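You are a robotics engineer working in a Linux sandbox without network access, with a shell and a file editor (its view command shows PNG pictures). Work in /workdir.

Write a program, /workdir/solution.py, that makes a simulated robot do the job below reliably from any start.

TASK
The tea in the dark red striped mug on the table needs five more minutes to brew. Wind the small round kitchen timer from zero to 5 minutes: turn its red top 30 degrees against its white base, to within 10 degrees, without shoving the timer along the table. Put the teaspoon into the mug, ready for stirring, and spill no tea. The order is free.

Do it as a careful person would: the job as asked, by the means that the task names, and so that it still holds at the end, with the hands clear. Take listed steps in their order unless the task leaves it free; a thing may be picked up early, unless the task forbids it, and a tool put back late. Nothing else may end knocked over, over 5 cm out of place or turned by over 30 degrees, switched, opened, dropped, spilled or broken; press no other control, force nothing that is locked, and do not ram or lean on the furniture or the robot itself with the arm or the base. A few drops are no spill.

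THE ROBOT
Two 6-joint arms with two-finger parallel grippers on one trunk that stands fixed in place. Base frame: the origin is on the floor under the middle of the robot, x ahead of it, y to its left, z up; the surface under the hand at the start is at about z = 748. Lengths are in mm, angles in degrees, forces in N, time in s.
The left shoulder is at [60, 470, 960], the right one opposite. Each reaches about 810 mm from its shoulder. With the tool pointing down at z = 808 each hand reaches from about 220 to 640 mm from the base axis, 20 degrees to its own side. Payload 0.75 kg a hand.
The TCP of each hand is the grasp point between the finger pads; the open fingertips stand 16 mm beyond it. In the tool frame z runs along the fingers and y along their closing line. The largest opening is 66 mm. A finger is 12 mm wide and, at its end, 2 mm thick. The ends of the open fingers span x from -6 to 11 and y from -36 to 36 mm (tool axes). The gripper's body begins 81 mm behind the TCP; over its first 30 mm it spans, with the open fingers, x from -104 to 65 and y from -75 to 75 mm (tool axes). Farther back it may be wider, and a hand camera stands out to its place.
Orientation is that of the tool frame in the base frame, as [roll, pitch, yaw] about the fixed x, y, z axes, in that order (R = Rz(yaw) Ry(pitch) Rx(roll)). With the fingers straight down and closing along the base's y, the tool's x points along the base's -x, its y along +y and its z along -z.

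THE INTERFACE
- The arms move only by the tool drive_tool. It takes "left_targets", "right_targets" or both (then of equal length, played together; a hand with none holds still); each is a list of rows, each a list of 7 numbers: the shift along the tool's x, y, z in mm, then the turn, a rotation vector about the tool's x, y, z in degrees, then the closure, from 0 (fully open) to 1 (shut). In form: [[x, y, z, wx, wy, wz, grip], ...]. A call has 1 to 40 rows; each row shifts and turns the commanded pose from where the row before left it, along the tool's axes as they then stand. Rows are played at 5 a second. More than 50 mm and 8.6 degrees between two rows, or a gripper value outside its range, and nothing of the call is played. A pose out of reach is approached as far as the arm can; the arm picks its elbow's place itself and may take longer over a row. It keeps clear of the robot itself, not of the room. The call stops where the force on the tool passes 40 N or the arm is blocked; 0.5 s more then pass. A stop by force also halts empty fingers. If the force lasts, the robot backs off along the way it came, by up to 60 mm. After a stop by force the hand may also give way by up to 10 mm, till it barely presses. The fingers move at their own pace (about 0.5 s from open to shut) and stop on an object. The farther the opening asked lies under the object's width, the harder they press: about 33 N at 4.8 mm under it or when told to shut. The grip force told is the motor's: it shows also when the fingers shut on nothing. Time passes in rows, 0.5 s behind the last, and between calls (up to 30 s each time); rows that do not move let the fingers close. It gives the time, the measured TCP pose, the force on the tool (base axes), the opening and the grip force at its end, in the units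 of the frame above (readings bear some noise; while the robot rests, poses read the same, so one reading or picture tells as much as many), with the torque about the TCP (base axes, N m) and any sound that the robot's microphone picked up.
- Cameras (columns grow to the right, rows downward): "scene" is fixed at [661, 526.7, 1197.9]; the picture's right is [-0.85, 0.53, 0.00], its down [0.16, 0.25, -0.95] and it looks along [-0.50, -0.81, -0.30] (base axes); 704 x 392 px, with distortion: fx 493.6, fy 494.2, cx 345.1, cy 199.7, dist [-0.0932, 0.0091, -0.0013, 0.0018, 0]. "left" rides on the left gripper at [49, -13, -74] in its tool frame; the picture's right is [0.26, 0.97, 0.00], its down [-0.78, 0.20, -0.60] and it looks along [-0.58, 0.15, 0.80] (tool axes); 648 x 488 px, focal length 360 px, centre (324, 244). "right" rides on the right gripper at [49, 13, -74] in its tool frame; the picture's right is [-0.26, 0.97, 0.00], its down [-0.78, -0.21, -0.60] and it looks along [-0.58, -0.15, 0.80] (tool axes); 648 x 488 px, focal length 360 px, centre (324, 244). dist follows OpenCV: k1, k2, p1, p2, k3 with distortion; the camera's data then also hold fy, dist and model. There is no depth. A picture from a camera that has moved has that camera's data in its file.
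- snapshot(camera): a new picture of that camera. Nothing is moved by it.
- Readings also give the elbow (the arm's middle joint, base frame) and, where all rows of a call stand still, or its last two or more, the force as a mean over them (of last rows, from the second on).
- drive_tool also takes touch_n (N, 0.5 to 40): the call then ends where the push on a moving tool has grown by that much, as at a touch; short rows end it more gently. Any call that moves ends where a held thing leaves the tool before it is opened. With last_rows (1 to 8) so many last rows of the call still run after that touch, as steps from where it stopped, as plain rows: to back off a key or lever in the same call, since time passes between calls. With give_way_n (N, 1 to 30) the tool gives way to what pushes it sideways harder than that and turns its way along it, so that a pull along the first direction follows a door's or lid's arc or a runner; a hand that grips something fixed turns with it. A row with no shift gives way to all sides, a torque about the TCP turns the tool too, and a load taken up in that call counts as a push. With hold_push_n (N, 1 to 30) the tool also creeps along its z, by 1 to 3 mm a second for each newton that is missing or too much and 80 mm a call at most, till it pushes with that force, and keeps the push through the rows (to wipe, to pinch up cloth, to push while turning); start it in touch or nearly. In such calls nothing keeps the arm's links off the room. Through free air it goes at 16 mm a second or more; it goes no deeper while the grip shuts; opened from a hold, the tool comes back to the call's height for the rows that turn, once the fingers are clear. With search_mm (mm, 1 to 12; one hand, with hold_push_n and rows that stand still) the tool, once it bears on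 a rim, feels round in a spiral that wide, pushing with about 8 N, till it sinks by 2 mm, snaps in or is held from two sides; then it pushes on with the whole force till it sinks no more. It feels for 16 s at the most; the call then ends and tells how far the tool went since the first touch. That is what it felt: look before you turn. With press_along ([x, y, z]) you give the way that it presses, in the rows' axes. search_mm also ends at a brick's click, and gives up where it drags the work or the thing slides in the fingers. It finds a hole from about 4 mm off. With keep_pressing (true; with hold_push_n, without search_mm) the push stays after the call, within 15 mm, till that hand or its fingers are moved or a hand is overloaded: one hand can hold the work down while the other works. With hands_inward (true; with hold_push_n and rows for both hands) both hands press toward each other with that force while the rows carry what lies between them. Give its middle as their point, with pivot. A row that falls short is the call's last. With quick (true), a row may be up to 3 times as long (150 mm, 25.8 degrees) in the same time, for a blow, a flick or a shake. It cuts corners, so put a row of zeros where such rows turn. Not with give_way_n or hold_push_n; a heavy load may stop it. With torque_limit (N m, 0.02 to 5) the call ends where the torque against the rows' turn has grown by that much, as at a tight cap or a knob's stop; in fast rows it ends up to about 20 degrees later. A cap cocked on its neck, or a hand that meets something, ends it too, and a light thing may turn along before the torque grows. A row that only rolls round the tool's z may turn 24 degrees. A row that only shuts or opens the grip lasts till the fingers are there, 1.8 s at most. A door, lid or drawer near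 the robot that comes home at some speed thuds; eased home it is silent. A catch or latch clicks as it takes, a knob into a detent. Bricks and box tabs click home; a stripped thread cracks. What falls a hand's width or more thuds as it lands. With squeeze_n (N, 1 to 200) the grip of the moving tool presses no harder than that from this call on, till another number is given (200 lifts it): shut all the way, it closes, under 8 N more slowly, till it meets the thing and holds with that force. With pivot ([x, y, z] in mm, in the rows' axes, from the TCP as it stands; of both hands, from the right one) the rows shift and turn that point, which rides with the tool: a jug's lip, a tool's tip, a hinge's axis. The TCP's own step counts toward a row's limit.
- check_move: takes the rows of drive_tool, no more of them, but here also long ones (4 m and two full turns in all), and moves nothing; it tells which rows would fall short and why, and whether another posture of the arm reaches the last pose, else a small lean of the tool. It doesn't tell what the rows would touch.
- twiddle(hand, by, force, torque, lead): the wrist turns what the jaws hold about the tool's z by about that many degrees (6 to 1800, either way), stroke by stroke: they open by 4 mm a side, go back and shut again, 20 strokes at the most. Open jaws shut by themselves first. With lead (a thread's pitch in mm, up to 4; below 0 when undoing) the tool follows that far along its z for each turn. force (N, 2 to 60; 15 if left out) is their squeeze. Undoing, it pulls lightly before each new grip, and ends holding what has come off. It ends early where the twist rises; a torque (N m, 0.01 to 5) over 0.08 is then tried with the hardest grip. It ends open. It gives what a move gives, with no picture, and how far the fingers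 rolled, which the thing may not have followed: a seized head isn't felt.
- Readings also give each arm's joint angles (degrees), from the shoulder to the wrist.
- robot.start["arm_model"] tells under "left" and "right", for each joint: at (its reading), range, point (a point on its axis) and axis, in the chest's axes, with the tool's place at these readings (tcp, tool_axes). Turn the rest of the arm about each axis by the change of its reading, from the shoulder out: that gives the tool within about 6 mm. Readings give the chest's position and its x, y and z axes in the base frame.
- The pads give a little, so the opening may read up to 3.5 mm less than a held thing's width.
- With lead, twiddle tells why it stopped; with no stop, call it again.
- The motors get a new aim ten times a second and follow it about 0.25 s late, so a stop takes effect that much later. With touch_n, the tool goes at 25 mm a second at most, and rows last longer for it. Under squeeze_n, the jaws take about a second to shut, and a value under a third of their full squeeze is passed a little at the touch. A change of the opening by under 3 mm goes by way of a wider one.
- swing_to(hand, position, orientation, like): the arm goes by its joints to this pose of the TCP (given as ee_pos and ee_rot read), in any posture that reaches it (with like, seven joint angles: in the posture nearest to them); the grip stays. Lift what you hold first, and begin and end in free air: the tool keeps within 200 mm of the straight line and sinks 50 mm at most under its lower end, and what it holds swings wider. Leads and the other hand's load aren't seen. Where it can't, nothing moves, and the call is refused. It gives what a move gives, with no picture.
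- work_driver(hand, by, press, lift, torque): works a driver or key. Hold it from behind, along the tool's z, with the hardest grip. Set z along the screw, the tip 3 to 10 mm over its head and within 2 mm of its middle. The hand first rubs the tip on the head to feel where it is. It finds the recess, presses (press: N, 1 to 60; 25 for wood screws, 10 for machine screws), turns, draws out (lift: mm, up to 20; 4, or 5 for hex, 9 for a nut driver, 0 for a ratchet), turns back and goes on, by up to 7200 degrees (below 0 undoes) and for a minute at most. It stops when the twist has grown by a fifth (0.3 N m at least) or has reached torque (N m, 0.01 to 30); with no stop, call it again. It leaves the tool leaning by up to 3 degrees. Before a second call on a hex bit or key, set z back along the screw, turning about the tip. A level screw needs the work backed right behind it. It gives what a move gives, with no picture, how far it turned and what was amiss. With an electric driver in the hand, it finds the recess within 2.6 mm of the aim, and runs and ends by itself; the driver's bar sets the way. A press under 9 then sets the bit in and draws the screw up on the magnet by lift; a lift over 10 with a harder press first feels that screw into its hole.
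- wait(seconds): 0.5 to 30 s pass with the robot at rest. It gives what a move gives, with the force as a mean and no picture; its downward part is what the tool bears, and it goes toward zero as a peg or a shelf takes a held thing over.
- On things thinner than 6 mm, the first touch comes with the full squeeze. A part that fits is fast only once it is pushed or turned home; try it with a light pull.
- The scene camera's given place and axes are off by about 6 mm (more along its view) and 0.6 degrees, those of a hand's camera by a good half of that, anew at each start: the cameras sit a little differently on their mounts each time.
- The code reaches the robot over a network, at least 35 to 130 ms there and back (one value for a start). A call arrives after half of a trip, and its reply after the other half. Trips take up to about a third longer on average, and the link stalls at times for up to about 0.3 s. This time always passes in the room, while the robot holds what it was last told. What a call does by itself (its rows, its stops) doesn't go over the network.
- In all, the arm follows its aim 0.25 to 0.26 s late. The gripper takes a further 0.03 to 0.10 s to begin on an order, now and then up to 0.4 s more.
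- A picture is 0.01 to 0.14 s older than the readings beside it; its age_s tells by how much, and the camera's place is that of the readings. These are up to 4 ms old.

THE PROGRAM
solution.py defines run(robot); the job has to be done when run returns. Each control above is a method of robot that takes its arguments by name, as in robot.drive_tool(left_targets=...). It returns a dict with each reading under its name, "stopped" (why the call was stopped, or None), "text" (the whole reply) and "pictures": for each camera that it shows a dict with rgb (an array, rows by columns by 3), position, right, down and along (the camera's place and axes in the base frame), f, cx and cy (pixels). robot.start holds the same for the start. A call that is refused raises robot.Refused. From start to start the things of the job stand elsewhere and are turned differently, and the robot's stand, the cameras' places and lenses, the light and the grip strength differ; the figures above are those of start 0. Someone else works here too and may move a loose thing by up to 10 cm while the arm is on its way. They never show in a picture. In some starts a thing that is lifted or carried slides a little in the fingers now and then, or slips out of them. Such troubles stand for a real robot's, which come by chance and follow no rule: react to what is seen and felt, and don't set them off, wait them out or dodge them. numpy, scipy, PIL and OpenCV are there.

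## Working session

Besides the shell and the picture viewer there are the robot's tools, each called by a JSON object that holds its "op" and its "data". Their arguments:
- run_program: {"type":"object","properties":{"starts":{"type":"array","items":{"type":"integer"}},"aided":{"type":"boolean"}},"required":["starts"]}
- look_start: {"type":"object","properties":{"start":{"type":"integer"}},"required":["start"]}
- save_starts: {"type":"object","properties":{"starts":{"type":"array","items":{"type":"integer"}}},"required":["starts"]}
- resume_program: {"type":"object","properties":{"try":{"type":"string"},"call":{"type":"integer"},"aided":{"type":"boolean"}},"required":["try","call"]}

Start 0 reads:
clock: 0.0
left_ee_pos: [289.9, 11.1, 1056.7]
left_ee_rot: [179.4, -0.4, -180.0]
left_wrist_force: [0.5, -0.4, -1.0]
left_torque: [-0.02, -0.03, -0.03]
left_width: 66.1
left_grasp_force: 0.1
left_joint angles: [63.4, 38.2, 0.0, 32.8, 0.1, 109.7, 63.3]
left_elbow: [163.0, 263.0, 1155.0]
right_ee_pos: [307.4, -284.3, 1160.9]
right_ee_rot: [-179.7, -0.2, -179.9]
right_wrist_force: [-0.5, 0.2, -1.0]
right_torque: [0.05, -0.08, -0.04]
right_width: 66.0
right_grasp_force: 0.0
right_joint angles: [37.0, -6.3, 0.0, 77.6, -0.1, 109.0, 36.8]
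right_elbow: [78.8, -453.9, 1262.7]
chest position: [-0.0, 0.1, 959.9]
chest axes: [[1.0, 0.0, 0.0], [0.0, 1.0, 0.0], [0.0, 0.0, 1.0]]
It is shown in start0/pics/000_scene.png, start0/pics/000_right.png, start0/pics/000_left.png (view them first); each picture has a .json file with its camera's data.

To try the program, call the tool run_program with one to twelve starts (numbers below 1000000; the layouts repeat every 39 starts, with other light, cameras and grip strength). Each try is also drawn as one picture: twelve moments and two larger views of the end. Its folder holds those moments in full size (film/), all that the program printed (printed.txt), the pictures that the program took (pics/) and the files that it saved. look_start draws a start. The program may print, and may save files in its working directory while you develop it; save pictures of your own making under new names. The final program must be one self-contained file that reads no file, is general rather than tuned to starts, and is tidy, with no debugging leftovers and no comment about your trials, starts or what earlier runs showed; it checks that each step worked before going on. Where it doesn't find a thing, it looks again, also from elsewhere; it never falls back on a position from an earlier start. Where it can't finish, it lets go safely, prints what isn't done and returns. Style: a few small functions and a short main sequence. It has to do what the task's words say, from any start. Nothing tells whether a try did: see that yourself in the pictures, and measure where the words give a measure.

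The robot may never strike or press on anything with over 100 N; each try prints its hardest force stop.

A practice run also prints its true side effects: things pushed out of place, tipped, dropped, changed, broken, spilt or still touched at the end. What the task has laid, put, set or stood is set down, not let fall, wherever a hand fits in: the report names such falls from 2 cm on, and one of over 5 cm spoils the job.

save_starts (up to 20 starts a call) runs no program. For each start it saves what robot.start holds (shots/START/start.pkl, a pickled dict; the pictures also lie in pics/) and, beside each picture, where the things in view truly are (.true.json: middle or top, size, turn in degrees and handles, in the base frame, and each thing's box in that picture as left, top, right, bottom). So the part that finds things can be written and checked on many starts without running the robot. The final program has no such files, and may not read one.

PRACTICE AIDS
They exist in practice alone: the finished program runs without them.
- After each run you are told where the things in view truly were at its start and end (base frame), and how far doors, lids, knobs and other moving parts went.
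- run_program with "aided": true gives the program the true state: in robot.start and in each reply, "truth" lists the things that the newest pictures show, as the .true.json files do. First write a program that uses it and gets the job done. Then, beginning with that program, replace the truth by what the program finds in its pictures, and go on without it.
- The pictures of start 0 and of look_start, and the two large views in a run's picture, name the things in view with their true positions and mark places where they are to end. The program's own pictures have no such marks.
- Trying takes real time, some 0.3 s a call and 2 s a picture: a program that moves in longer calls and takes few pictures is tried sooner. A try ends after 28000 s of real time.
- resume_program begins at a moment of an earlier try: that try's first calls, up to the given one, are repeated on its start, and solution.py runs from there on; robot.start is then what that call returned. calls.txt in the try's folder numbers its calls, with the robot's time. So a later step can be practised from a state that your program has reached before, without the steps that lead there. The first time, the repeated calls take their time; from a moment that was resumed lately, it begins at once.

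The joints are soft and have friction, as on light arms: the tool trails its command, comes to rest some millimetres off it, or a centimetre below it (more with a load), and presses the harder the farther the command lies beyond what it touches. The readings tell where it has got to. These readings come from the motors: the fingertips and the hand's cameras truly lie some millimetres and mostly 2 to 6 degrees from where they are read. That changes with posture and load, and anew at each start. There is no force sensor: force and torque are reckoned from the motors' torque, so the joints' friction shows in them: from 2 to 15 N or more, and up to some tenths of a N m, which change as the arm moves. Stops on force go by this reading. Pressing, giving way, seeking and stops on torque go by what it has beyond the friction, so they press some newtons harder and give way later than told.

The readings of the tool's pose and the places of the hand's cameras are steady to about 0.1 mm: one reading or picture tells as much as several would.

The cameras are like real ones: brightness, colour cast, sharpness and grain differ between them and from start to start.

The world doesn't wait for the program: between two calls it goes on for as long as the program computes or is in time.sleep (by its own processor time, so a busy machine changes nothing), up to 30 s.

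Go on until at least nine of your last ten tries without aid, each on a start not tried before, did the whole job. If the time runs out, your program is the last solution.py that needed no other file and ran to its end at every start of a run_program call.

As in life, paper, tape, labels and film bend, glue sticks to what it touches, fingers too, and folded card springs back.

```bash
cd /workdir; ls -laR . | head -50; cat start0/pics/*.json; nproc; free -g; python3 -c "import sys,numpy,scipy,cv2;print(sys.version,numpy.__version__,scipy.__version__,cv2.__version__)"; pip list 2>/dev/null
```

```text
.:
total 16
drwxr-xr-x  4 agent agent 4096 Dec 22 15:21 .
drwxr-xr-x 22 root  root  4096 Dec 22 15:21 ..
drwxr-xr-x  2 agent agent 4096 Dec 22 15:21 pics
drwxr-xr-x  3 agent agent 4096 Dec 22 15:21 start0

./pics:
total 8
drwxr-xr-x 2 agent agent 4096 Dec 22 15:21 .
drwxr-xr-x 4 agent agent 4096 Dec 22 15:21 ..

./start0:
total 12
drwxr-xr-x 3 agent agent 4096 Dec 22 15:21 .
drwxr-xr-x 4 agent agent 4096 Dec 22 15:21 ..
drwxr-xr-x 2 agent agent 4096 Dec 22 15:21 pics

./start0/pics:
total 1112
drwxr-xr-x 2 agent agent   4096 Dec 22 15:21 .
drwxr-xr-x 3 agent agent   4096 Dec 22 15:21 ..
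-rw-r--r-- 1 agent agent    194 Jan  1  1970 000_left.json
-rw-r--r-- 1 agent agent 370210 Jan  1  1970 000_left.png
-rw-r--r-- 1 agent agent    198 Jan  1  1970 000_right.json
-rw-r--r-- 1 agent agent 362387 Jan  1  1970 000_right.png
-rw-r--r-- 1 agent agent    275 Jan  1  1970 000_scene.json
-rw-r--r-- 1 agent agent 379882 Jan  1  1970 000_scene.png
{"position": [241.4, -3.0, 1130.6], "right": [-0.2559, 0.9666, 0.0125], "down": [0.7795, 0.1987, 0.5941], "along": [0.5718, 0.1619, -0.8043], "f": 359.5, "cx": 324.0, "cy": 244.0, "age_s": 0.02}{"position": [259.8, -270.4, 1234.8], "right": [0.2535, 0.9673, -0.0063], "down": [0.778, -0.2001, 0.5955], "along": [0.5748, -0.1558, -0.8033], "f": 359.5, "cx": 324.0, "cy": 244.0, "age_s": 0.025}{"position": [661.0, 526.7, 1197.9], "right": [-0.8496, 0.5275, 0.0], "down": [0.1575, 0.2537, -0.9544], "along": [-0.5034, -0.8108, -0.2986], "f": 493.6, "cx": 345.1, "cy": 199.7, "fy": 494.2, "dist": [-0.0932, 0.0091, -0.0013, 0.0018, 0], "model": "radial", "age_s": 0.021}2
               total        used        free      shared  buff/cache   available
Mem:               3           0           3           0           0           3
Swap:              0           0           0
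3.13.15 (main, Aug  5 2026, 12:25:43) [GCC 15.3.0] 2.3.5 1.16.1 4.12.0
```

View /workdir/start0/pics/000_scene.png

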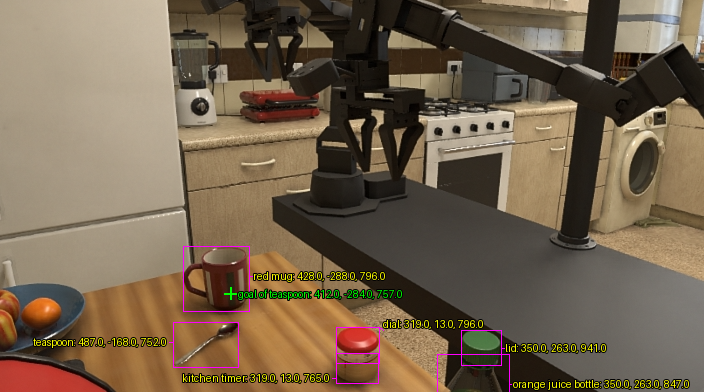

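View /workdir/start0/pics/000_right.png

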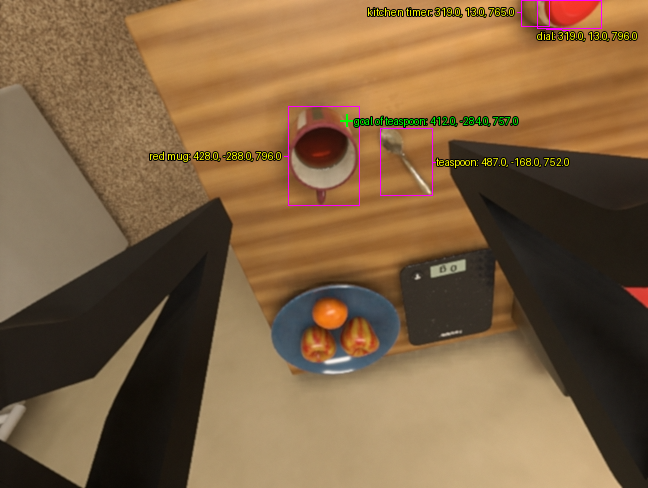

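View /workdir/start0/pics/000_left.png

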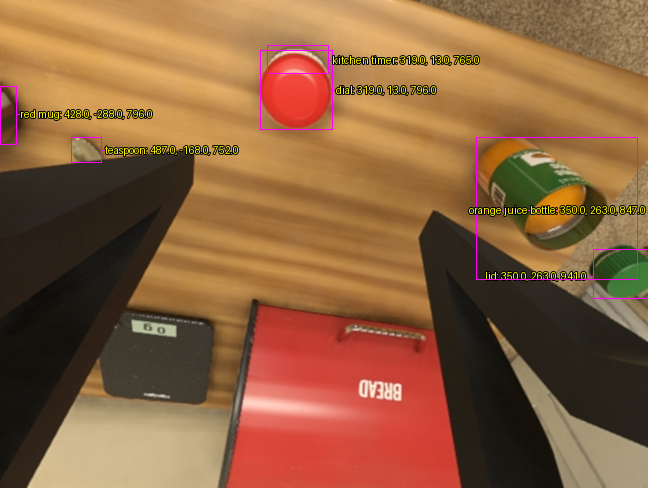

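{"op": "save_starts", "data": {"starts": [0,1,2,3,4,5,6,7,8,9,10,11,12,13,14,15,16,17,18,19]}}

```text
shots/0: start.pkl, pics/000_scene.true.json, pics/000_right.true.json, pics/000_left.true.json
shots/1: start.pkl, pics/000_scene.true.json, pics/000_right.true.json, pics/000_left.true.json
shots/2: start.pkl, pics/000_scene.true.json, pics/000_right.true.json, pics/000_left.true.json
shots/3: start.pkl, pics/000_scene.true.json, pics/000_right.true.json, pics/000_left.true.json
shots/4: start.pkl, pics/000_scene.true.json, pics/000_right.true.json, pics/000_left.true.json
shots/5: start.pkl, pics/000_scene.true.json, pics/000_right.true.json, pics/000_left.true.json
shots/6: start.pkl, pics/000_scene.true.json, pics/000_right.true.json, pics/000_left.true.json
shots/7: start.pkl, pics/000_scene.true.json, pics/000_right.true.json, pics/000_left.true.json
shots/8: start.pkl, pics/000_scene.true.json, pics/000_right.true.json, pics/000_left.true.json
shots/9: start.pkl, pics/000_scene.true.json, pics/000_right.true.json, pics/000_left.true.json
shots/10: start.pkl, pics/000_scene.true.json, pics/000_right.true.json, pics/000_left.true.json
shots/11: start.pkl, pics/000_scene.true.json, pics/000_right.true.json, pics/000_left.true.json
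shots/12: start.pkl, pics/000_scene.true.json, pics/000_right.true.json, pics/000_left.true.json
shots/13: start.pkl, pics/000_scene.true.json, pics/000_right.true.json, pics/000_left.true.json
shots/14: start.pkl, pics/000_scene.true.json, pics/000_right.true.json, pics/000_left.true.json
shots/15: start.pkl, pics/000_scene.true.json, pics/000_right.true.json, pics/000_left.true.json
shots/16: start.pkl, pics/000_scene.true.json, pics/000_right.true.json, pics/000_left.true.json
shots/17: start.pkl, pics/000_scene.true.json, pics/000_right.true.json, pics/000_left.true.json
shots/18: start.pkl, pics/000_scene.true.json, pics/000_right.true.json, pics/000_left.true.json
shots/19: start.pkl, pics/000_scene.true.json, pics/000_right.true.json, pics/000_left.true.json
```

```bash
cd /workdir; ls -R shots/0; cat shots/0/pics/*.true.json; python3 -c "
import pickle,pprint
s=pickle.load(open('shots/0/start.pkl','rb'))
for k,v in s.items():
    if k=='pictures':
        for c,p in v.items(): print(c,{a:(b if a!='rgb' else b.shape) for a,b in p.items()})
    else: print(k,':',end=' '); pprint.pprint(v,width=200)
"
```

```text
shots/0:
pics
start.pkl

shots/0/pics:
000_left.json
000_left.png
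000_left.true.json
000_right.json
000_right.png
000_right.true.json
000_scene.json
000_scene.png
000_scene.true.json
{"time_s": 0.0, "things": [{"name": "dial", "centre": [319.0, 13.0, 796.0], "moves": "turns", "axis": [0.0, 0.0, -1.0], "pivot": [319.0, 13.0, 787.0], "now": 0.0, "shut_open": [0.0, 355.0], "box": [260, 50, 332, 129]}, {"name": "teaspoon", "centre": [487.0, -168.0, 752.0], "size": [135.0, 26.0, 8.0], "yaw": -154.0, "tilt": 0, "foot_top_z": [748.0, 756.0], "box": [71, 137, 101, 162]}, {"name": "red mug", "centre": [428.0, -288.0, 796.0], "size": [115.0, 78.0, 95.0], "yaw": -15.0, "tilt": 0, "foot_top_z": [748.0, 843.0], "box": [0, 86, 16, 144]}, {"name": "lid", "centre": [350.0, 263.0, 941.0], "size": [34.0, 34.0, 16.0], "yaw": -90.0, "tilt": 0, "foot_top_z": [933.0, 949.0], "box": [593, 249, 648, 298]}, {"name": "kitchen timer", "centre": [319.0, 13.0, 765.0], "size": [62.0, 62.0, 34.0], "yaw": 115.0, "tilt": 0, "foot_top_z": [748.0, 782.0], "box": [267, 45, 328, 73]}, {"name": "orange juice bottle", "centre": [350.0, 263.0, 847.0], "size": [68.0, 68.0, 198.0], "yaw": -90.0, "tilt": 0, "foot_top_z": [748.0, 946.0], "box": [476, 137, 637, 279]}]}{"time_s": 0.0, "things": [{"name": "dial", "centre": [319.0, 13.0, 796.0], "moves": "turns", "axis": [0.0, 0.0, -1.0], "pivot": [319.0, 13.0, 787.0], "now": 0.0, "shut_open": [0.0, 355.0], "box": [537, 0, 601, 28]}, {"name": "teaspoon", "centre": [487.0, -168.0, 752.0], "size": [135.0, 26.0, 8.0], "yaw": -154.0, "tilt": 0, "foot_top_z": [748.0, 756.0], "box": [380, 128, 432, 195]}, {"name": "red mug", "centre": [428.0, -288.0, 796.0], "size": [115.0, 78.0, 95.0], "yaw": -15.0, "tilt": 0, "foot_top_z": [748.0, 843.0], "box": [288, 106, 359, 205]}, {"name": "lid", "centre": [350.0, 263.0, 941.0], "size": [34.0, 34.0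, 16.0], "yaw": -90.0, "tilt": 0, "foot_top_z": [933.0, 949.0]}, {"name": "kitchen timer", "centre": [319.0, 13.0, 765.0], "size": [62.0, 62.0, 34.0], "yaw": 115.0, "tilt": 0, "foot_top_z": [748.0, 782.0], "box": [521, 0, 549, 26]}, {"name": "orange juice bottle", "centre": [350.0, 263.0, 847.0], "size": [68.0, 68.0, 198.0], "yaw": -90.0, "tilt": 0, "foot_top_z": [748.0, 946.0]}]}{"time_s": 0.0, "things": [{"name": "dial", "centre": [319.0, 13.0, 796.0], "moves": "turns", "axis": [0.0, 0.0, -1.0], "pivot": [319.0, 13.0, 787.0], "now": 0.0, "shut_open": [0.0, 355.0], "box": [336, 327, 379, 363]}, {"name": "teaspoon", "centre": [487.0, -168.0, 752.0], "size": [135.0, 26.0, 8.0], "yaw": -154.0, "tilt": 0, "foot_top_z": [748.0, 756.0], "box": [173, 322, 238, 367]}, {"name": "red mug", "centre": [428.0, -288.0, 796.0], "size": [115.0, 78.0, 95.0], "yaw": -15.0, "tilt": 0, "foot_top_z": [748.0, 843.0], "box": [183, 246, 249, 311]}, {"name": "lid", "centre": [350.0, 263.0, 941.0], "size": [34.0, 34.0, 16.0], "yaw": -90.0, "tilt": 0, "foot_top_z": [933.0, 949.0], "box": [461, 330, 501, 365]}, {"name": "kitchen timer", "centre": [319.0, 13.0, 765.0], "size": [62.0, 62.0, 34.0], "yaw": 115.0, "tilt": 0, "foot_top_z": [748.0, 782.0], "box": [336, 353, 378, 383]}, {"name": "orange juice bottle", "centre": [350.0, 263.0, 847.0], "size": [68.0, 68.0, 198.0], "yaw": -90.0, "tilt": 0, "foot_top_z": [748.0, 946.0], "box": [437, 354, 509, 409]}]}stopped : None
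text : ('clock: 0.0\n'
 'left_ee_pos: [289.9, 11.1, 1056.7]\n'
 'left_ee_rot: [179.4, -0.4, -180.0]\n'
 'left_wrist_force: [0.5, -0.4, -1.0]\n'
 'left_torque: [-0.02, -0.03, -0.03]\n'
 'left_width: 66.1\n'
 'left_grasp_force: 0.1\n'
 'left_joint angles: [63.4, 38.2, 0.0, 32.8, 0.1, 109.7, 63.3]\n'
 'left_elbow: [163.0, 263.0, 1155.0]\n'
 'right_ee_pos: [307.4, -284.3, 1160.9]\n'
 'right_ee_rot: [-179.7, -0.2, -179.9]\n'
 'right_wrist_force: [-0.5, 0.2, -1.0]\n'
 'right_torque: [0.05, -0.08, -0.04]\n'
 'right_width: 66.0\n'
 'right_grasp_force: 0.0\n'
 'right_joint angles: [37.0, -6.3, 0.0, 77.6, -0.1, 109.0, 36.8]\n'
 'right_elbow: [78.8, -453.9, 1262.7]\n'
 'chest position: [-0.0, 0.1, 959.9]\n'
 'chest axes: [[1.0, 0.0, 0.0], [0.0, 1.0, 0.0], [0.0, 0.0, 1.0]]')
clock : 0.0
left_ee_pos : [289.9, 11.1, 1056.7]
left_ee_rot : [179.4, -0.4, -180.0]
left_wrist_force : [0.5, -0.4, -1.0]
left_torque : [-0.02, -0.03, -0.03]
left_width : 66.1
left_grasp_force : 0.1
left_joint angles : [63.4, 38.2, 0.0, 32.8, 0.1, 109.7, 63.3]
left_elbow : [163.0, 263.0, 1155.0]
right_ee_pos : [307.4, -284.3, 1160.9]
right_ee_rot : [-179.7, -0.2, -179.9]
right_wrist_force : [-0.5, 0.2, -1.0]
right_torque : [0.05, -0.08, -0.04]
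right_width : 66.0
right_grasp_force : 0.0
right_joint angles : [37.0, -6.3, 0.0, 77.6, -0.1, 109.0, 36.8]
right_elbow : [78.8, -453.9, 1262.7]
chest position : [-0.0, 0.1, 959.9]
chest axes : [[1.0, 0.0, 0.0], [0.0, 1.0, 0.0], [0.0, 0.0, 1.0]]
scene {'position': array([ 661. ,  526.7, 1197.9]), 'right': array([-0.8496,  0.5275,  0.    ]), 'down': array([ 0.1575,  0.2537, -0.9544]), 'along': array([-0.5034, -0.8108, -0.2986]), 'f': 493.6, 'cx': 345.1, 'cy': 199.7, 'fy': 494.2, 'dist': array([-0.0932,  0.0091, -0.0013,  0.0018,  0.    ]), 'model': 'radial', 'age_s': 0.021, 'rgb': (392, 704, 3)}
right {'position': array([ 259.8, -270.4, 1234.8]), 'right': array([ 0.2535,  0.9673, -0.0063]), 'down': array([ 0.778 , -0.2001,  0.5955]), 'along': array([ 0.5748, -0.1558, -0.8033]), 'f': 359.5, 'cx': 324.0, 'cy': 244.0, 'age_s': 0.025, 'rgb': (488, 648, 3)}
left {'position': array([ 241.4,   -3. , 1130.6]), 'right': array([-0.2559,  0.9666,  0.0125]), 'down': array([0.7795, 0.1987, 0.5941]), 'along': array([ 0.5718,  0.1619, -0.8043]), 'f': 359.5, 'cx': 324.0, 'cy': 244.0, 'age_s': 0.02, 'rgb': (488, 648, 3)}
arm_model : {'left': {'at': [63.37, 38.2, 0.0, 32.84, 0.1, 109.73, 63.31],
          'axis': [[0.0, 0.0, -1.0], [0.8939, 0.4483, 0.0], [0.0, 0.0, 0.0], [0.8939, 0.4483, 0.0], [-0.4239, 0.8454, -0.325], [0.8941, 0.4478, -0.0017], [0.0075, -0.0112, 0.9999]],
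          'point': [[60.0, 470.0, -48.0], [60.0, 470.0, 0.0], [60.0, 470.0, 0.0], [164.1, 262.3, 198.9], [248.9, 93.3, 263.9], [291.3, 8.7, 296.4], [290.5, 9.9, 191.7]],
          'range': [[-175.0, 175.0], [-104.0, 70.0], [0.0, 0.0], [2.0, 178.0], [-175.0, 175.0], [-105.0, 126.0], [-175.0, 175.0]],
          'slides': [False, False, False, False, False, False, False],
          'tcp': [289.9, 11.0, 96.7],
          'tool_axes': [[-1.0, 0.0008, 0.0067], [0.0009, 0.9999, 0.0112], [-0.0067, 0.0112, -0.9999]]},
 'right': {'at': [36.98, -6.3, 0.0, 77.63, -0.12, 109.05, 36.8],
           'axis': [[0.0, 0.0, 1.0], [-0.6015, 0.7989, 0.0], [0.0, 0.0, 0.0], [-0.6015, 0.7989, 0.0], [0.7568, 0.5698, 0.3201], [-0.601, 0.7993, -0.0019], [-0.0041, -0.0055, -1.0]],
           'point': [[60.0, -470.0, -48.1], [60.0, -470.0, 0.0], [60.0, -470.0, 0.0], [81.0, -454.2, 304.7], [232.3, -340.2, 368.8], [308.0, -283.3, 400.8], [307.6, -283.8, 296.0]],
           'range': [[-175.0, 175.0], [-104.0, 70.0], [0.0, 0.0], [2.0, 178.0], [-175.0, 175.0], [-105.0, 126.0], [-175.0, 175.0]],
           'slides': [False, False, False, False, False, False, False],
           'tcp': [307.3, -284.4, 201.0],
           'tool_axes': [[-1.0, -0.0016, 0.0033], [-0.0016, 1.0, -0.0055], [-0.0033, -0.0055, -1.0]]}}
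```

```bash
cd /workdir; mkdir -p dev; cat > dev/mont.py <<'E'
import sys,pickle,cv2,numpy as np
def mont(ids,out):
    rows=[]
    for i in ids:
        s=pickle.load(open(f'/workdir/shots/{i}/start.pkl','rb'))
        ims=[]
        for c in ['scene','right','left']:
            im=s['pictures'][c]['rgb'][:,:,::-1].copy()
            h=340
            im=cv2.resize(im,(int(im.shape[1]*h/im.shape[0]),h),interpolation=cv2.INTER_AREA)
            cv2.putText(im,f'{i} {c}',(5,20),0,0.7,(0,255,255),2)
            ims.append(im)
        rows.append(np.hstack(ims))
    w=max(r.shape[1] for r in rows)
    rows=[np.pad(r,((0,0),(0,w-r.shape[1]),(0,0))) for r in rows]
    cv2.imwrite(out,np.vstack(rows))
if __name__=='__main__':
    mont([int(a) for a in sys.argv[2:]],sys.argv[1])
E
python3 dev/mont.py dev/m0.png 0 1 2 3; python3 dev/mont.py dev/m1.png 4 5 6 7;python3 dev/mont.py dev/m2.png 8 9 10 11;python3 dev/mont.py dev/m3.png 12 13 14 15;python3 dev/mont.py dev/m4.png 16 17 18 19
```

```text
(no output)
```

View /workdir/dev/m0.png

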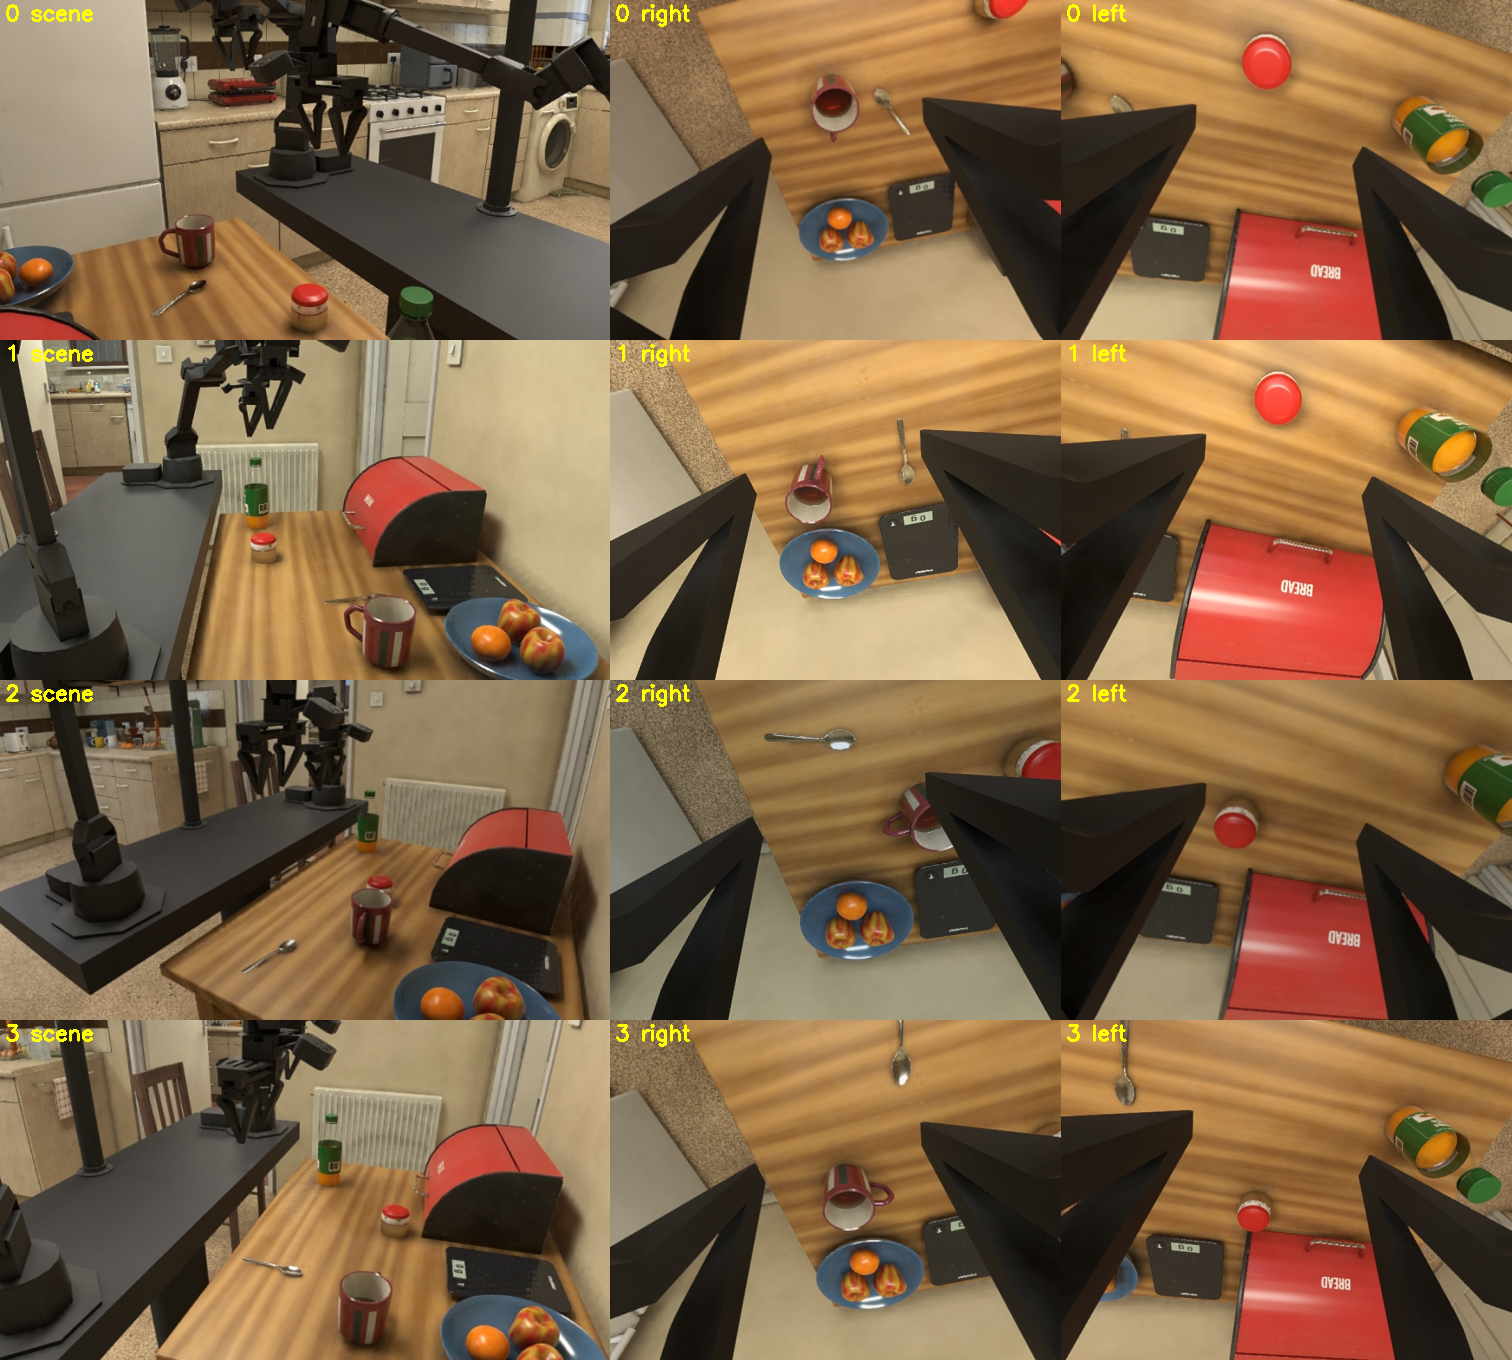

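View /workdir/dev/m1.png

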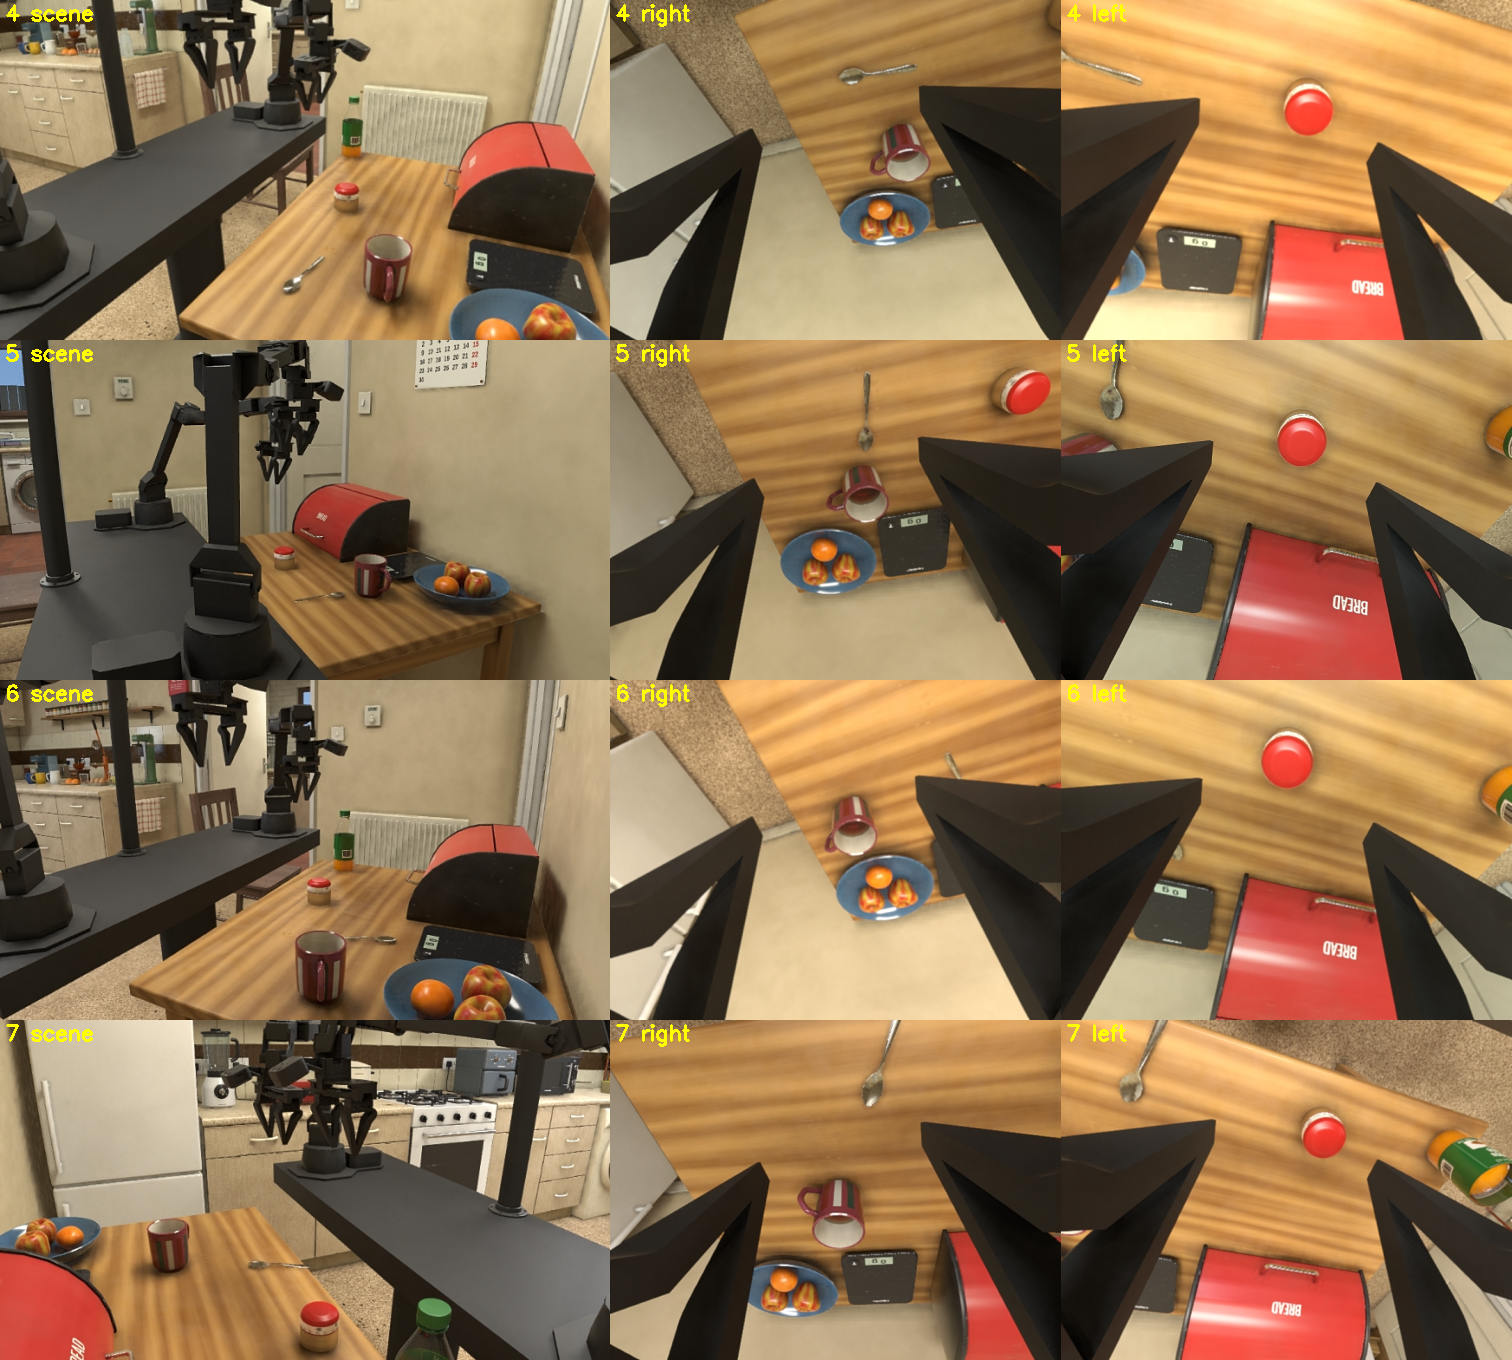

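View /workdir/dev/m2.png

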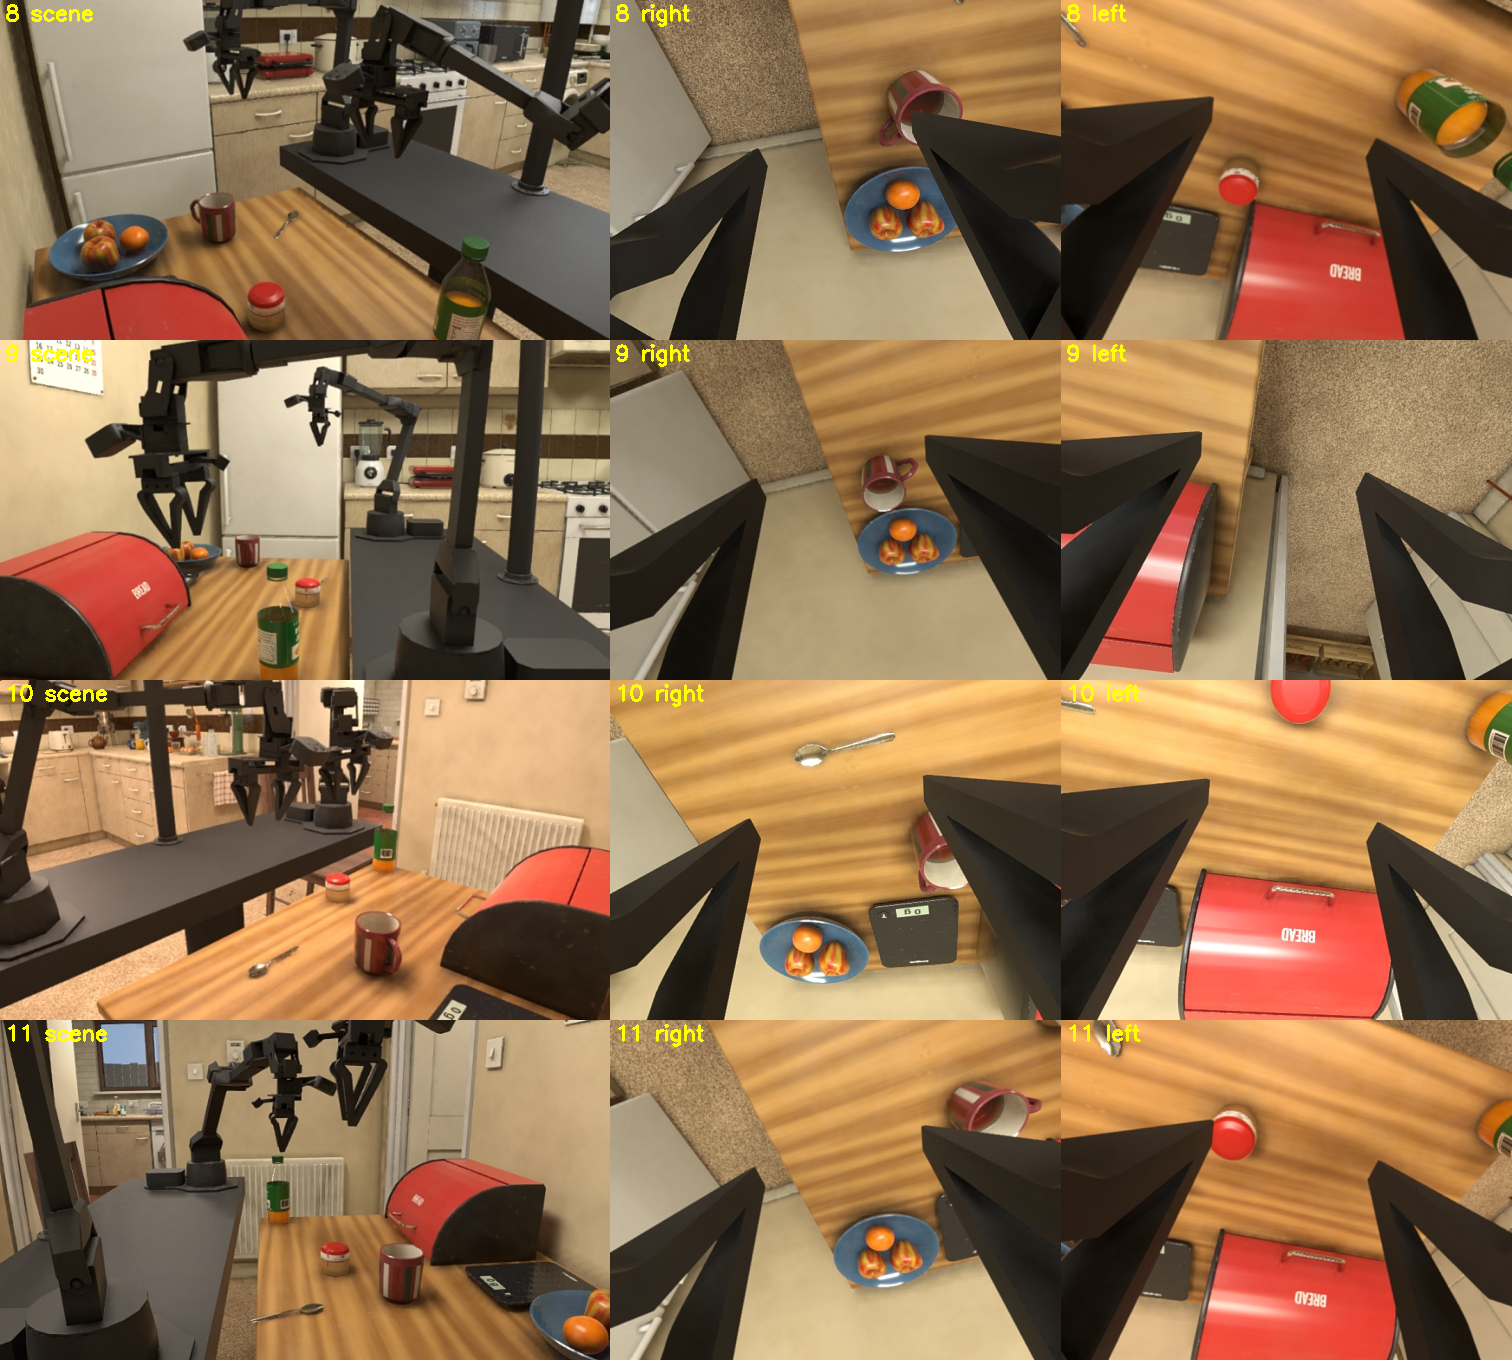

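```bash
cd /workdir; cat > dev/tab.py <<'E'
import json,pickle,sys,os
for i in sorted(map(int,os.listdir('/workdir/shots'))):
    if len(sys.argv)>1 and not(int(sys.argv[1])<=i<=int(sys.argv[2])): continue
    s=pickle.load(open(f'/workdir/shots/{i}/start.pkl','rb'))
    t={x['name']:x for x in json.load(open(f'/workdir/shots/{i}/pics/000_scene.true.json'))['things']}
    f=lambda v:','.join(str(int(a)) for a in v)
    o=f'{i} L{f(s["left_ee_pos"])} R{f(s["right_ee_pos"])} '
    for n in ['teaspoon','red mug','kitchen timer']:
        x=t.get(n)
        o+=f'|{n[-5:]} {f(x["centre"])} s{f(x["size"])} y{int(x["yaw"])} ' if x else f'|{n} none'
    o+=f" z{t['dial']['centre'][2] if 'dial' in t else None} "+str([k for k in t if k not in ['teaspoon','red mug','kitchen timer','dial']])
    print(o)
E
python3 dev/tab.py
```

```text
0 L289,11,1056 R307,-284,1160 |spoon 487,-168,752 s135,26,8 y-154 |d mug 428,-288,796 s115,78,95 y-15 |timer 319,13,765 s62,62,34 y115  z796.0 ['lid', 'orange juice bottle']
1 L288,21,1071 R326,-262,1130 |spoon 497,-180,752 s135,26,8 y1 |d mug 490,-355,796 s115,78,95 y146 |timer 314,33,765 s62,62,34 y149  z796.0 ['lid', 'orange juice bottle', 'bread bin lid']
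2 L290,7,1026 R343,-289,1078 |spoon 352,-337,752 s135,26,8 y75 |d mug 493,-196,796 s115,78,95 y-85 |timer 456,-23,765 s62,62,34 y138  z796.0 ['lid', 'orange juice bottle', 'bread bin lid', 'satsuma']
3 L282,67,1088 R340,-243,1069 |spoon 329,-145,752 s135,26,8 y-8 |d mug 534,-261,796 s115,78,95 y77 |timer 556,70,765 s62,62,34 y-103  z796.0 ['lid', 'orange juice bottle']
4 L349,60,1028 R290,-202,1120 |spoon 433,-174,752 s135,26,8 y-100 |d mug 587,-173,796 s115,78,95 y-74 |timer 420,114,765 s62,62,34 y-31  z796.0 ['lid']
5 L348,63,1027 R294,-196,1134 |spoon 388,-147,752 s135,26,8 y-9 |d mug 519,-191,796 s115,78,95 y-84 |timer 394,98,765 s62,62,34 y-102  z796.0 ['orange juice bottle', 'bread bin lid', 'kitchen scale tare button']
6 L344,84,1028 R327,-260,1126 |spoon 558,-82,752 s135,26,8 y18 |d mug 551,-313,796 s115,78,95 y-67 |timer 387,82,765 s62,62,34 y-177  z796.0 ['lid', 'orange juice bottle', 'bread bin lid']
7 L283,62,1052 R320,-150,1029 |spoon 337,-102,752 s135,26,8 y-22 |d mug 545,-197,796 s115,78,95 y-131 |timer 359,156,765 s62,62,34 y-87  z796.0 ['lid', 'orange juice bottle']
8 L288,-20,1026 R386,-421,1059 |spoon 327,-288,752 s135,26,8 y-142 |d mug 499,-327,796 s115,78,95 y-54 |timer 513,-20,765 s62,62,34 y-15  z796.0 ['lid', 'orange juice bottle', 'satsuma', 'bread bin lid', 'apple']
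9 L395,470,1036 R271,-359,1153 |spoon 263,-186,752 s135,26,8 y76 |d mug 507,-347,796 s115,78,95 y113 |kitchen timer none z796.0 ['lid', 'orange juice bottle', 'bread bin lid']
10 L317,159,1029 R337,-104,1028 |spoon 374,-131,752 s135,26,8 y-91 |d mug 540,-27,796 s115,78,95 y-29 |timer 300,172,765 s62,62,34 y-141  z796.0 ['lid', 'orange juice bottle', 'bread bin lid', 'kitchen scale tare button']
11 L289,0,1026 R360,-369,1108 |spoon 286,-218,752 s135,26,8 y15 |d mug 504,-157,796 s115,78,95 y83 |timer 399,-43,765 s62,62,34 y-39  z796.0 ['lid', 'orange juice bottle']
12 L282,69,1071 R313,-277,1138 |spoon 557,-163,752 s135,26,8 y-38 |d mug 538,-363,796 s115,78,95 y-81 |timer 496,118,765 s62,62,34 y65  z796.0 ['lid', 'orange juice bottle']
13 L401,591,1015 R314,-276,1138 |spoon 326,-171,752 s135,26,8 y128 |d mug 433,-323,796 s115,78,95 y34 |kitchen timer none z796.0 ['lid', 'orange juice bottle']
14 L351,49,1028 R372,-292,1064 |spoon 386,-249,752 s135,26,8 y38 |d mug 539,-130,796 s115,78,95 y98 |timer 326,9,765 s62,62,34 y-61  z796.0 ['lid', 'orange juice bottle', 'bread bin lid', 'satsuma']
15 L347,72,1028 R318,-155,1066 |spoon 394,-174,752 s135,26,8 y-128 |d mug 529,-86,796 s115,78,95 y-101 |timer 382,122,765 s62,62,34 y-2  z796.0 ['lid', 'bread bin lid', 'orange juice bottle', 'kitchen scale tare button']
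16 L353,26,1026 R362,-355,1133 |spoon 390,-104,752 s135,26,8 y-137 |d mug 490,-290,796 s115,78,95 y133 |timer 444,26,765 s62,62,34 y-113  z796.0 ['lid', 'bread bin lid', 'orange juice bottle', 'kitchen scale tare button']
17 L265,117,1067 R327,-131,1028 |spoon 378,-229,752 s135,26,8 y66 |d mug 523,-5,796 s115,78,95 y20 |timer 338,130,765 s62,62,34 y108  z796.0 ['lid', 'orange juice bottle', 'kitchen scale tare button']
18 L324,141,1029 R342,-87,1028 |spoon 486,-92,752 s135,26,8 y-175 |d mug 545,16,796 s115,78,95 y112 |timer 528,223,765 s62,62,34 y173  z796.0 ['lid', 'orange juice bottle']
19 L289,-7,1027 R345,-364,1102 |spoon 359,-304,752 s135,26,8 y-33 |d mug 581,-212,796 s115,78,95 y70 |timer 356,46,765 s62,62,34 y-177  z796.0 ['lid', 'orange juice bottle']
```

```bash
cd /workdir; cat > solution.py <<'E'
import numpy as np, pickle, time
from scipy.spatial.transform import Rotation as Rot
LOG=[]
def rec(tag,r):
    LOG.append((tag,r))
    print(tag,'| t',r.get('clock'),'stop',r['stopped'],list(r['pictures']),r.get('left_ee_pos'),r.get('left_ee_rot'),r.get('left_wrist_force'),r.get('left_width'))
    return r
def pose(r,h): return np.array(r[h+'_ee_pos']),Rot.from_euler('xyz',r[h+'_ee_rot'],degrees=True)
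def rows(p,R,p2,R2,g,step=30,ang=8):
    rv=(R.inv()*R2).as_rotvec(degrees=True)
    n=int(max(1,np.ceil(np.linalg.norm(p2-p)/step),np.ceil(np.linalg.norm(rv)/ang)))
    out=[]
    for i in range(n):
        Ri=R*Rot.from_rotvec(rv*i/n,degrees=True)
        out.append([*map(float,Ri.inv().apply((p2-p)/n)),*map(float,rv/n),g])
    return out
def run(robot):
    r=rec('start',robot.start)
    print([k for k in dir(robot) if not k.startswith('_')])
    T={t['name']:t for t in r['truth']} if isinstance(r['truth'],list) else None
    print(r['truth'])
    if T is None: T={t['name']:t for t in r['truth']['things']}
    d=np.array(T['dial']['centre'])
    p,R=pose(r,'left')
    D=Rot.from_euler('xyz',[180,0,180],degrees=True)
    for z in [1000,920,870,845]:
        p2=np.array([d[0],d[1],z])
        r=rec(f'to {p2}',robot.drive_tool(left_targets=rows(p,R,p2,D,0)))
        p,R=p2,D
        if z==1000: print(r['text']); print(r.keys())
        r=rec('snap',robot.snapshot(camera='left'))
        if z==1000: print(r['text']); print(r.keys())
    r=rec('zero',robot.drive_tool(left_targets=[[0,0,0,0,0,0,0]]*2))
    r=rec('wait',robot.wait(seconds=1))
    r=rec('zero',robot.drive_tool(left_targets=[[0,0,0,0,0,0,0.5]]*2))
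    rec('snap',robot.snapshot(camera='left'))
    r=rec('zero',robot.drive_tool(left_targets=[[0,0,0,0,0,0,1]]*2))
    rec('snap',robot.snapshot(camera='left'))
    rec('snap',robot.snapshot(camera='scene'))
    for v in [(2,0,0),(2,0,0),(2,0,0),(-2,0,0),(-2,0,0),(-2,0,0),(0,2,0),(0,2,0),(0,2,0),(0,-2,0),(0,-2,0),(0,-2,0)]:
        r=rec(f'step {v}',robot.drive_tool(left_targets=[[*v,0,0,0,0]]))
    c=robot.check_move(left_targets=[[0,0,-100,0,0,0,0],[0,0,0,0,0,170,0],[-900,0,0,0,0,0,0]])
    print(c)
    pickle.dump(LOG,open('log.pkl','wb'))
E
```

```text
(no output)
```

{"op": "run_program", "data": {"starts": [0], "aided": true}}

```text
start 0: the program ran to its end; ended at 19 s after 28 calls; force stops 0; side effects: none; picture: runs/002_start0/film.png
truly, at the start (base frame, mm): dial middle [319.0, 13.0, 796.0], turned to 0.0 degrees (shut 0.0, open 355.0); teaspoon middle [487.0, -168.0, 752.0], turned -154.0 degrees; red mug middle [428.0, -288.0, 796.0], turned -15.0 degrees; lid middle [350.0, 263.0, 941.0], turned -90.0 degrees; kitchen timer middle [319.0, 13.0, 765.0], turned 115.0 degrees; orange juice bottle middle [350.0, 263.0, 847.0], turned -90.0 degrees
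truly, at the end (base frame, mm): dial middle [319.0, 13.0, 796.0], turned to 0.0 degrees (shut 0.0, open 355.0); teaspoon middle [487.0, -168.0, 752.0], turned -154.0 degrees; red mug middle [428.0, -288.0, 796.0], turned -15.0 degrees; kitchen timer middle [319.0, 13.0, 765.0], turned 115.0 degrees; orange juice bottle middle [350.0, 263.0, 847.0], turned -90.0 degrees; lid middle [350.0, 263.0, 941.0], turned -90.0 degrees; bread bin lid middle [685.0, 200.0, 864.0], turned to -0.0 degrees (shut 0.0, open 78.0); kitchen scale tare button middle [694.0, -175.0, 767.0], slid to -0.0 (shut 0.0, open 2.0)
truly, parts that move: dial turns from 0 (shut) to 355 (open) degrees: 0 at the start, 0 to 0 on the way, 0 at the end; bread bin lid turns from 0 (shut) to 78 (open) degrees: -0 at the start, -0 to -0 on the way, -0 at the end; kitchen scale tare button slides from 0 (shut) to 2 (open) mm: -0 at the start, -0 to -0 on the way, -0 at the end
10.5, -0.1] 65.9
step (-2, 0, 0) | t 13.8 stop None [] [314.9, 12.8, 848.2] [-179.9, 0.1, 179.8] [-9.8, 16.9, -1.0] 65.9
step (-2, 0, 0) | t 14.6 stop None [] [317.8, 12.7, 850.1] [-179.7, 0.2, 179.8] [-10.7, 17.4, -0.1] 65.9
step (0, 2, 0) | t 15.4 stop None [] [318.0, 12.8, 850.0] [-179.7, 0.2, 179.8] [1.3, -4.0, 3.5] 65.9
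step (0, 2, 0) | t 16.1 stop None [] [317.9, 15.1, 847.5] [180.0, 0.0, 179.8] [3.4, -9.3, 2.7] 65.9
step (0, 2, 0) | t 16.9 stop None [] [317.6, 18.2, 843.9] [179.6, -0.2, 179.8] [6.3, -12.4, 1.2] 65.9
step (0, -2, 0) | t 17.7 stop None [] [317.6, 18.2, 843.8] [179.6, -0.2, 179.8] [-3.7, 7.1, -1.3] 65.9
step (0, -2, 0) | t 18.5 stop None [] [318.5, 16.1, 846.0] [-180.0, 0.0, 179.8] [-8.2, 15.8, -1.5] 65.9
step (0, -2, 0) | t 19.2 stop None [] [319.3, 14.6, 848.9] [-179.8, 0.1, 179.8] [-9.0, 17.9, -1.5] 65.9
{'stopped': None, 'text': "left hand would fall short: row 3 (row 3: the arm would meet the robot's body; short by 435.0 mm and 0.0 degrees; no clear posture reaches the last pose from here)", 'left hand would fall short': "row 3 (row 3: the arm would meet the robot's body; short by 435.0 mm and 0.0 degrees; no clear posture reaches the last pose from here)", 'truth': [{'name': 'dial', 'centre': [319.0, 13.0, 796.0], 'moves': 'turns', 'axis': [0.0, 0.0, -1.0], 'pivot': [319.0, 13.0, 787.0], 'now': 0.0, 'shut_open': [0.0, 355.0]}, {'name': 'teaspoon', 'centre': [487.0, -168.0, 752.0], 'size': [135.0, 26.0, 8.0], 'yaw': -154.0, 'tilt': 0, 'foot_top_z': [748.0, 756.0]}, {'name': 'red mug', 'centre': [428.0, -288.0, 796.0], 'size': [115.0, 78.0, 95.0], 'yaw': -15.0, 'tilt': 0, 'foot_top_z': [748.0, 843.0]}, {'name': 'kitchen timer', 'centre': [319.0, 13.0, 765.0], 'size': [62.0, 62.0, 34.0], 'yaw': 115.0, 'tilt': 0, 'foot_top_z': [748.0, 782.0]}, {'name': 'orange juice bottle', 'centre': [350.0, 263.0, 847.0], 'size': [68.0, 68.0, 198.0], 'yaw': -90.0, 'tilt': 0, 'foot_top_z': [748.0, 946.0]}, {'name': 'lid', 'centre': [350.0, 263.0, 941.0], 'size': [34.0, 34.0, 16.0], 'yaw': -90.0, 'tilt': 0, 'foot_top_z': [933.0, 949.0]}, {'name': 'bread bin lid', 'centre': [685.0, 200.0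, 864.0], 'handles': [[594.0, 200.0, 801.0]], 'moves': 'turns', 'axis': [0.0, 1.0, 0.0], 'pivot': [795.0, 200.0, 758.0], 'now': -0.0, 'shut_open': [0.0, 78.0]}, {'name': 'kitchen scale tare button', 'centre': [694.0, -175.0, 767.0], 'handles': [[694.0, -175.0, 769.0]], 'moves': 'slides', 'axis': [0.0, 0.0, -1.0], 'now': -0.0, 'shut_open': [0.0, 2.0]}], 'pictures': {}}
```

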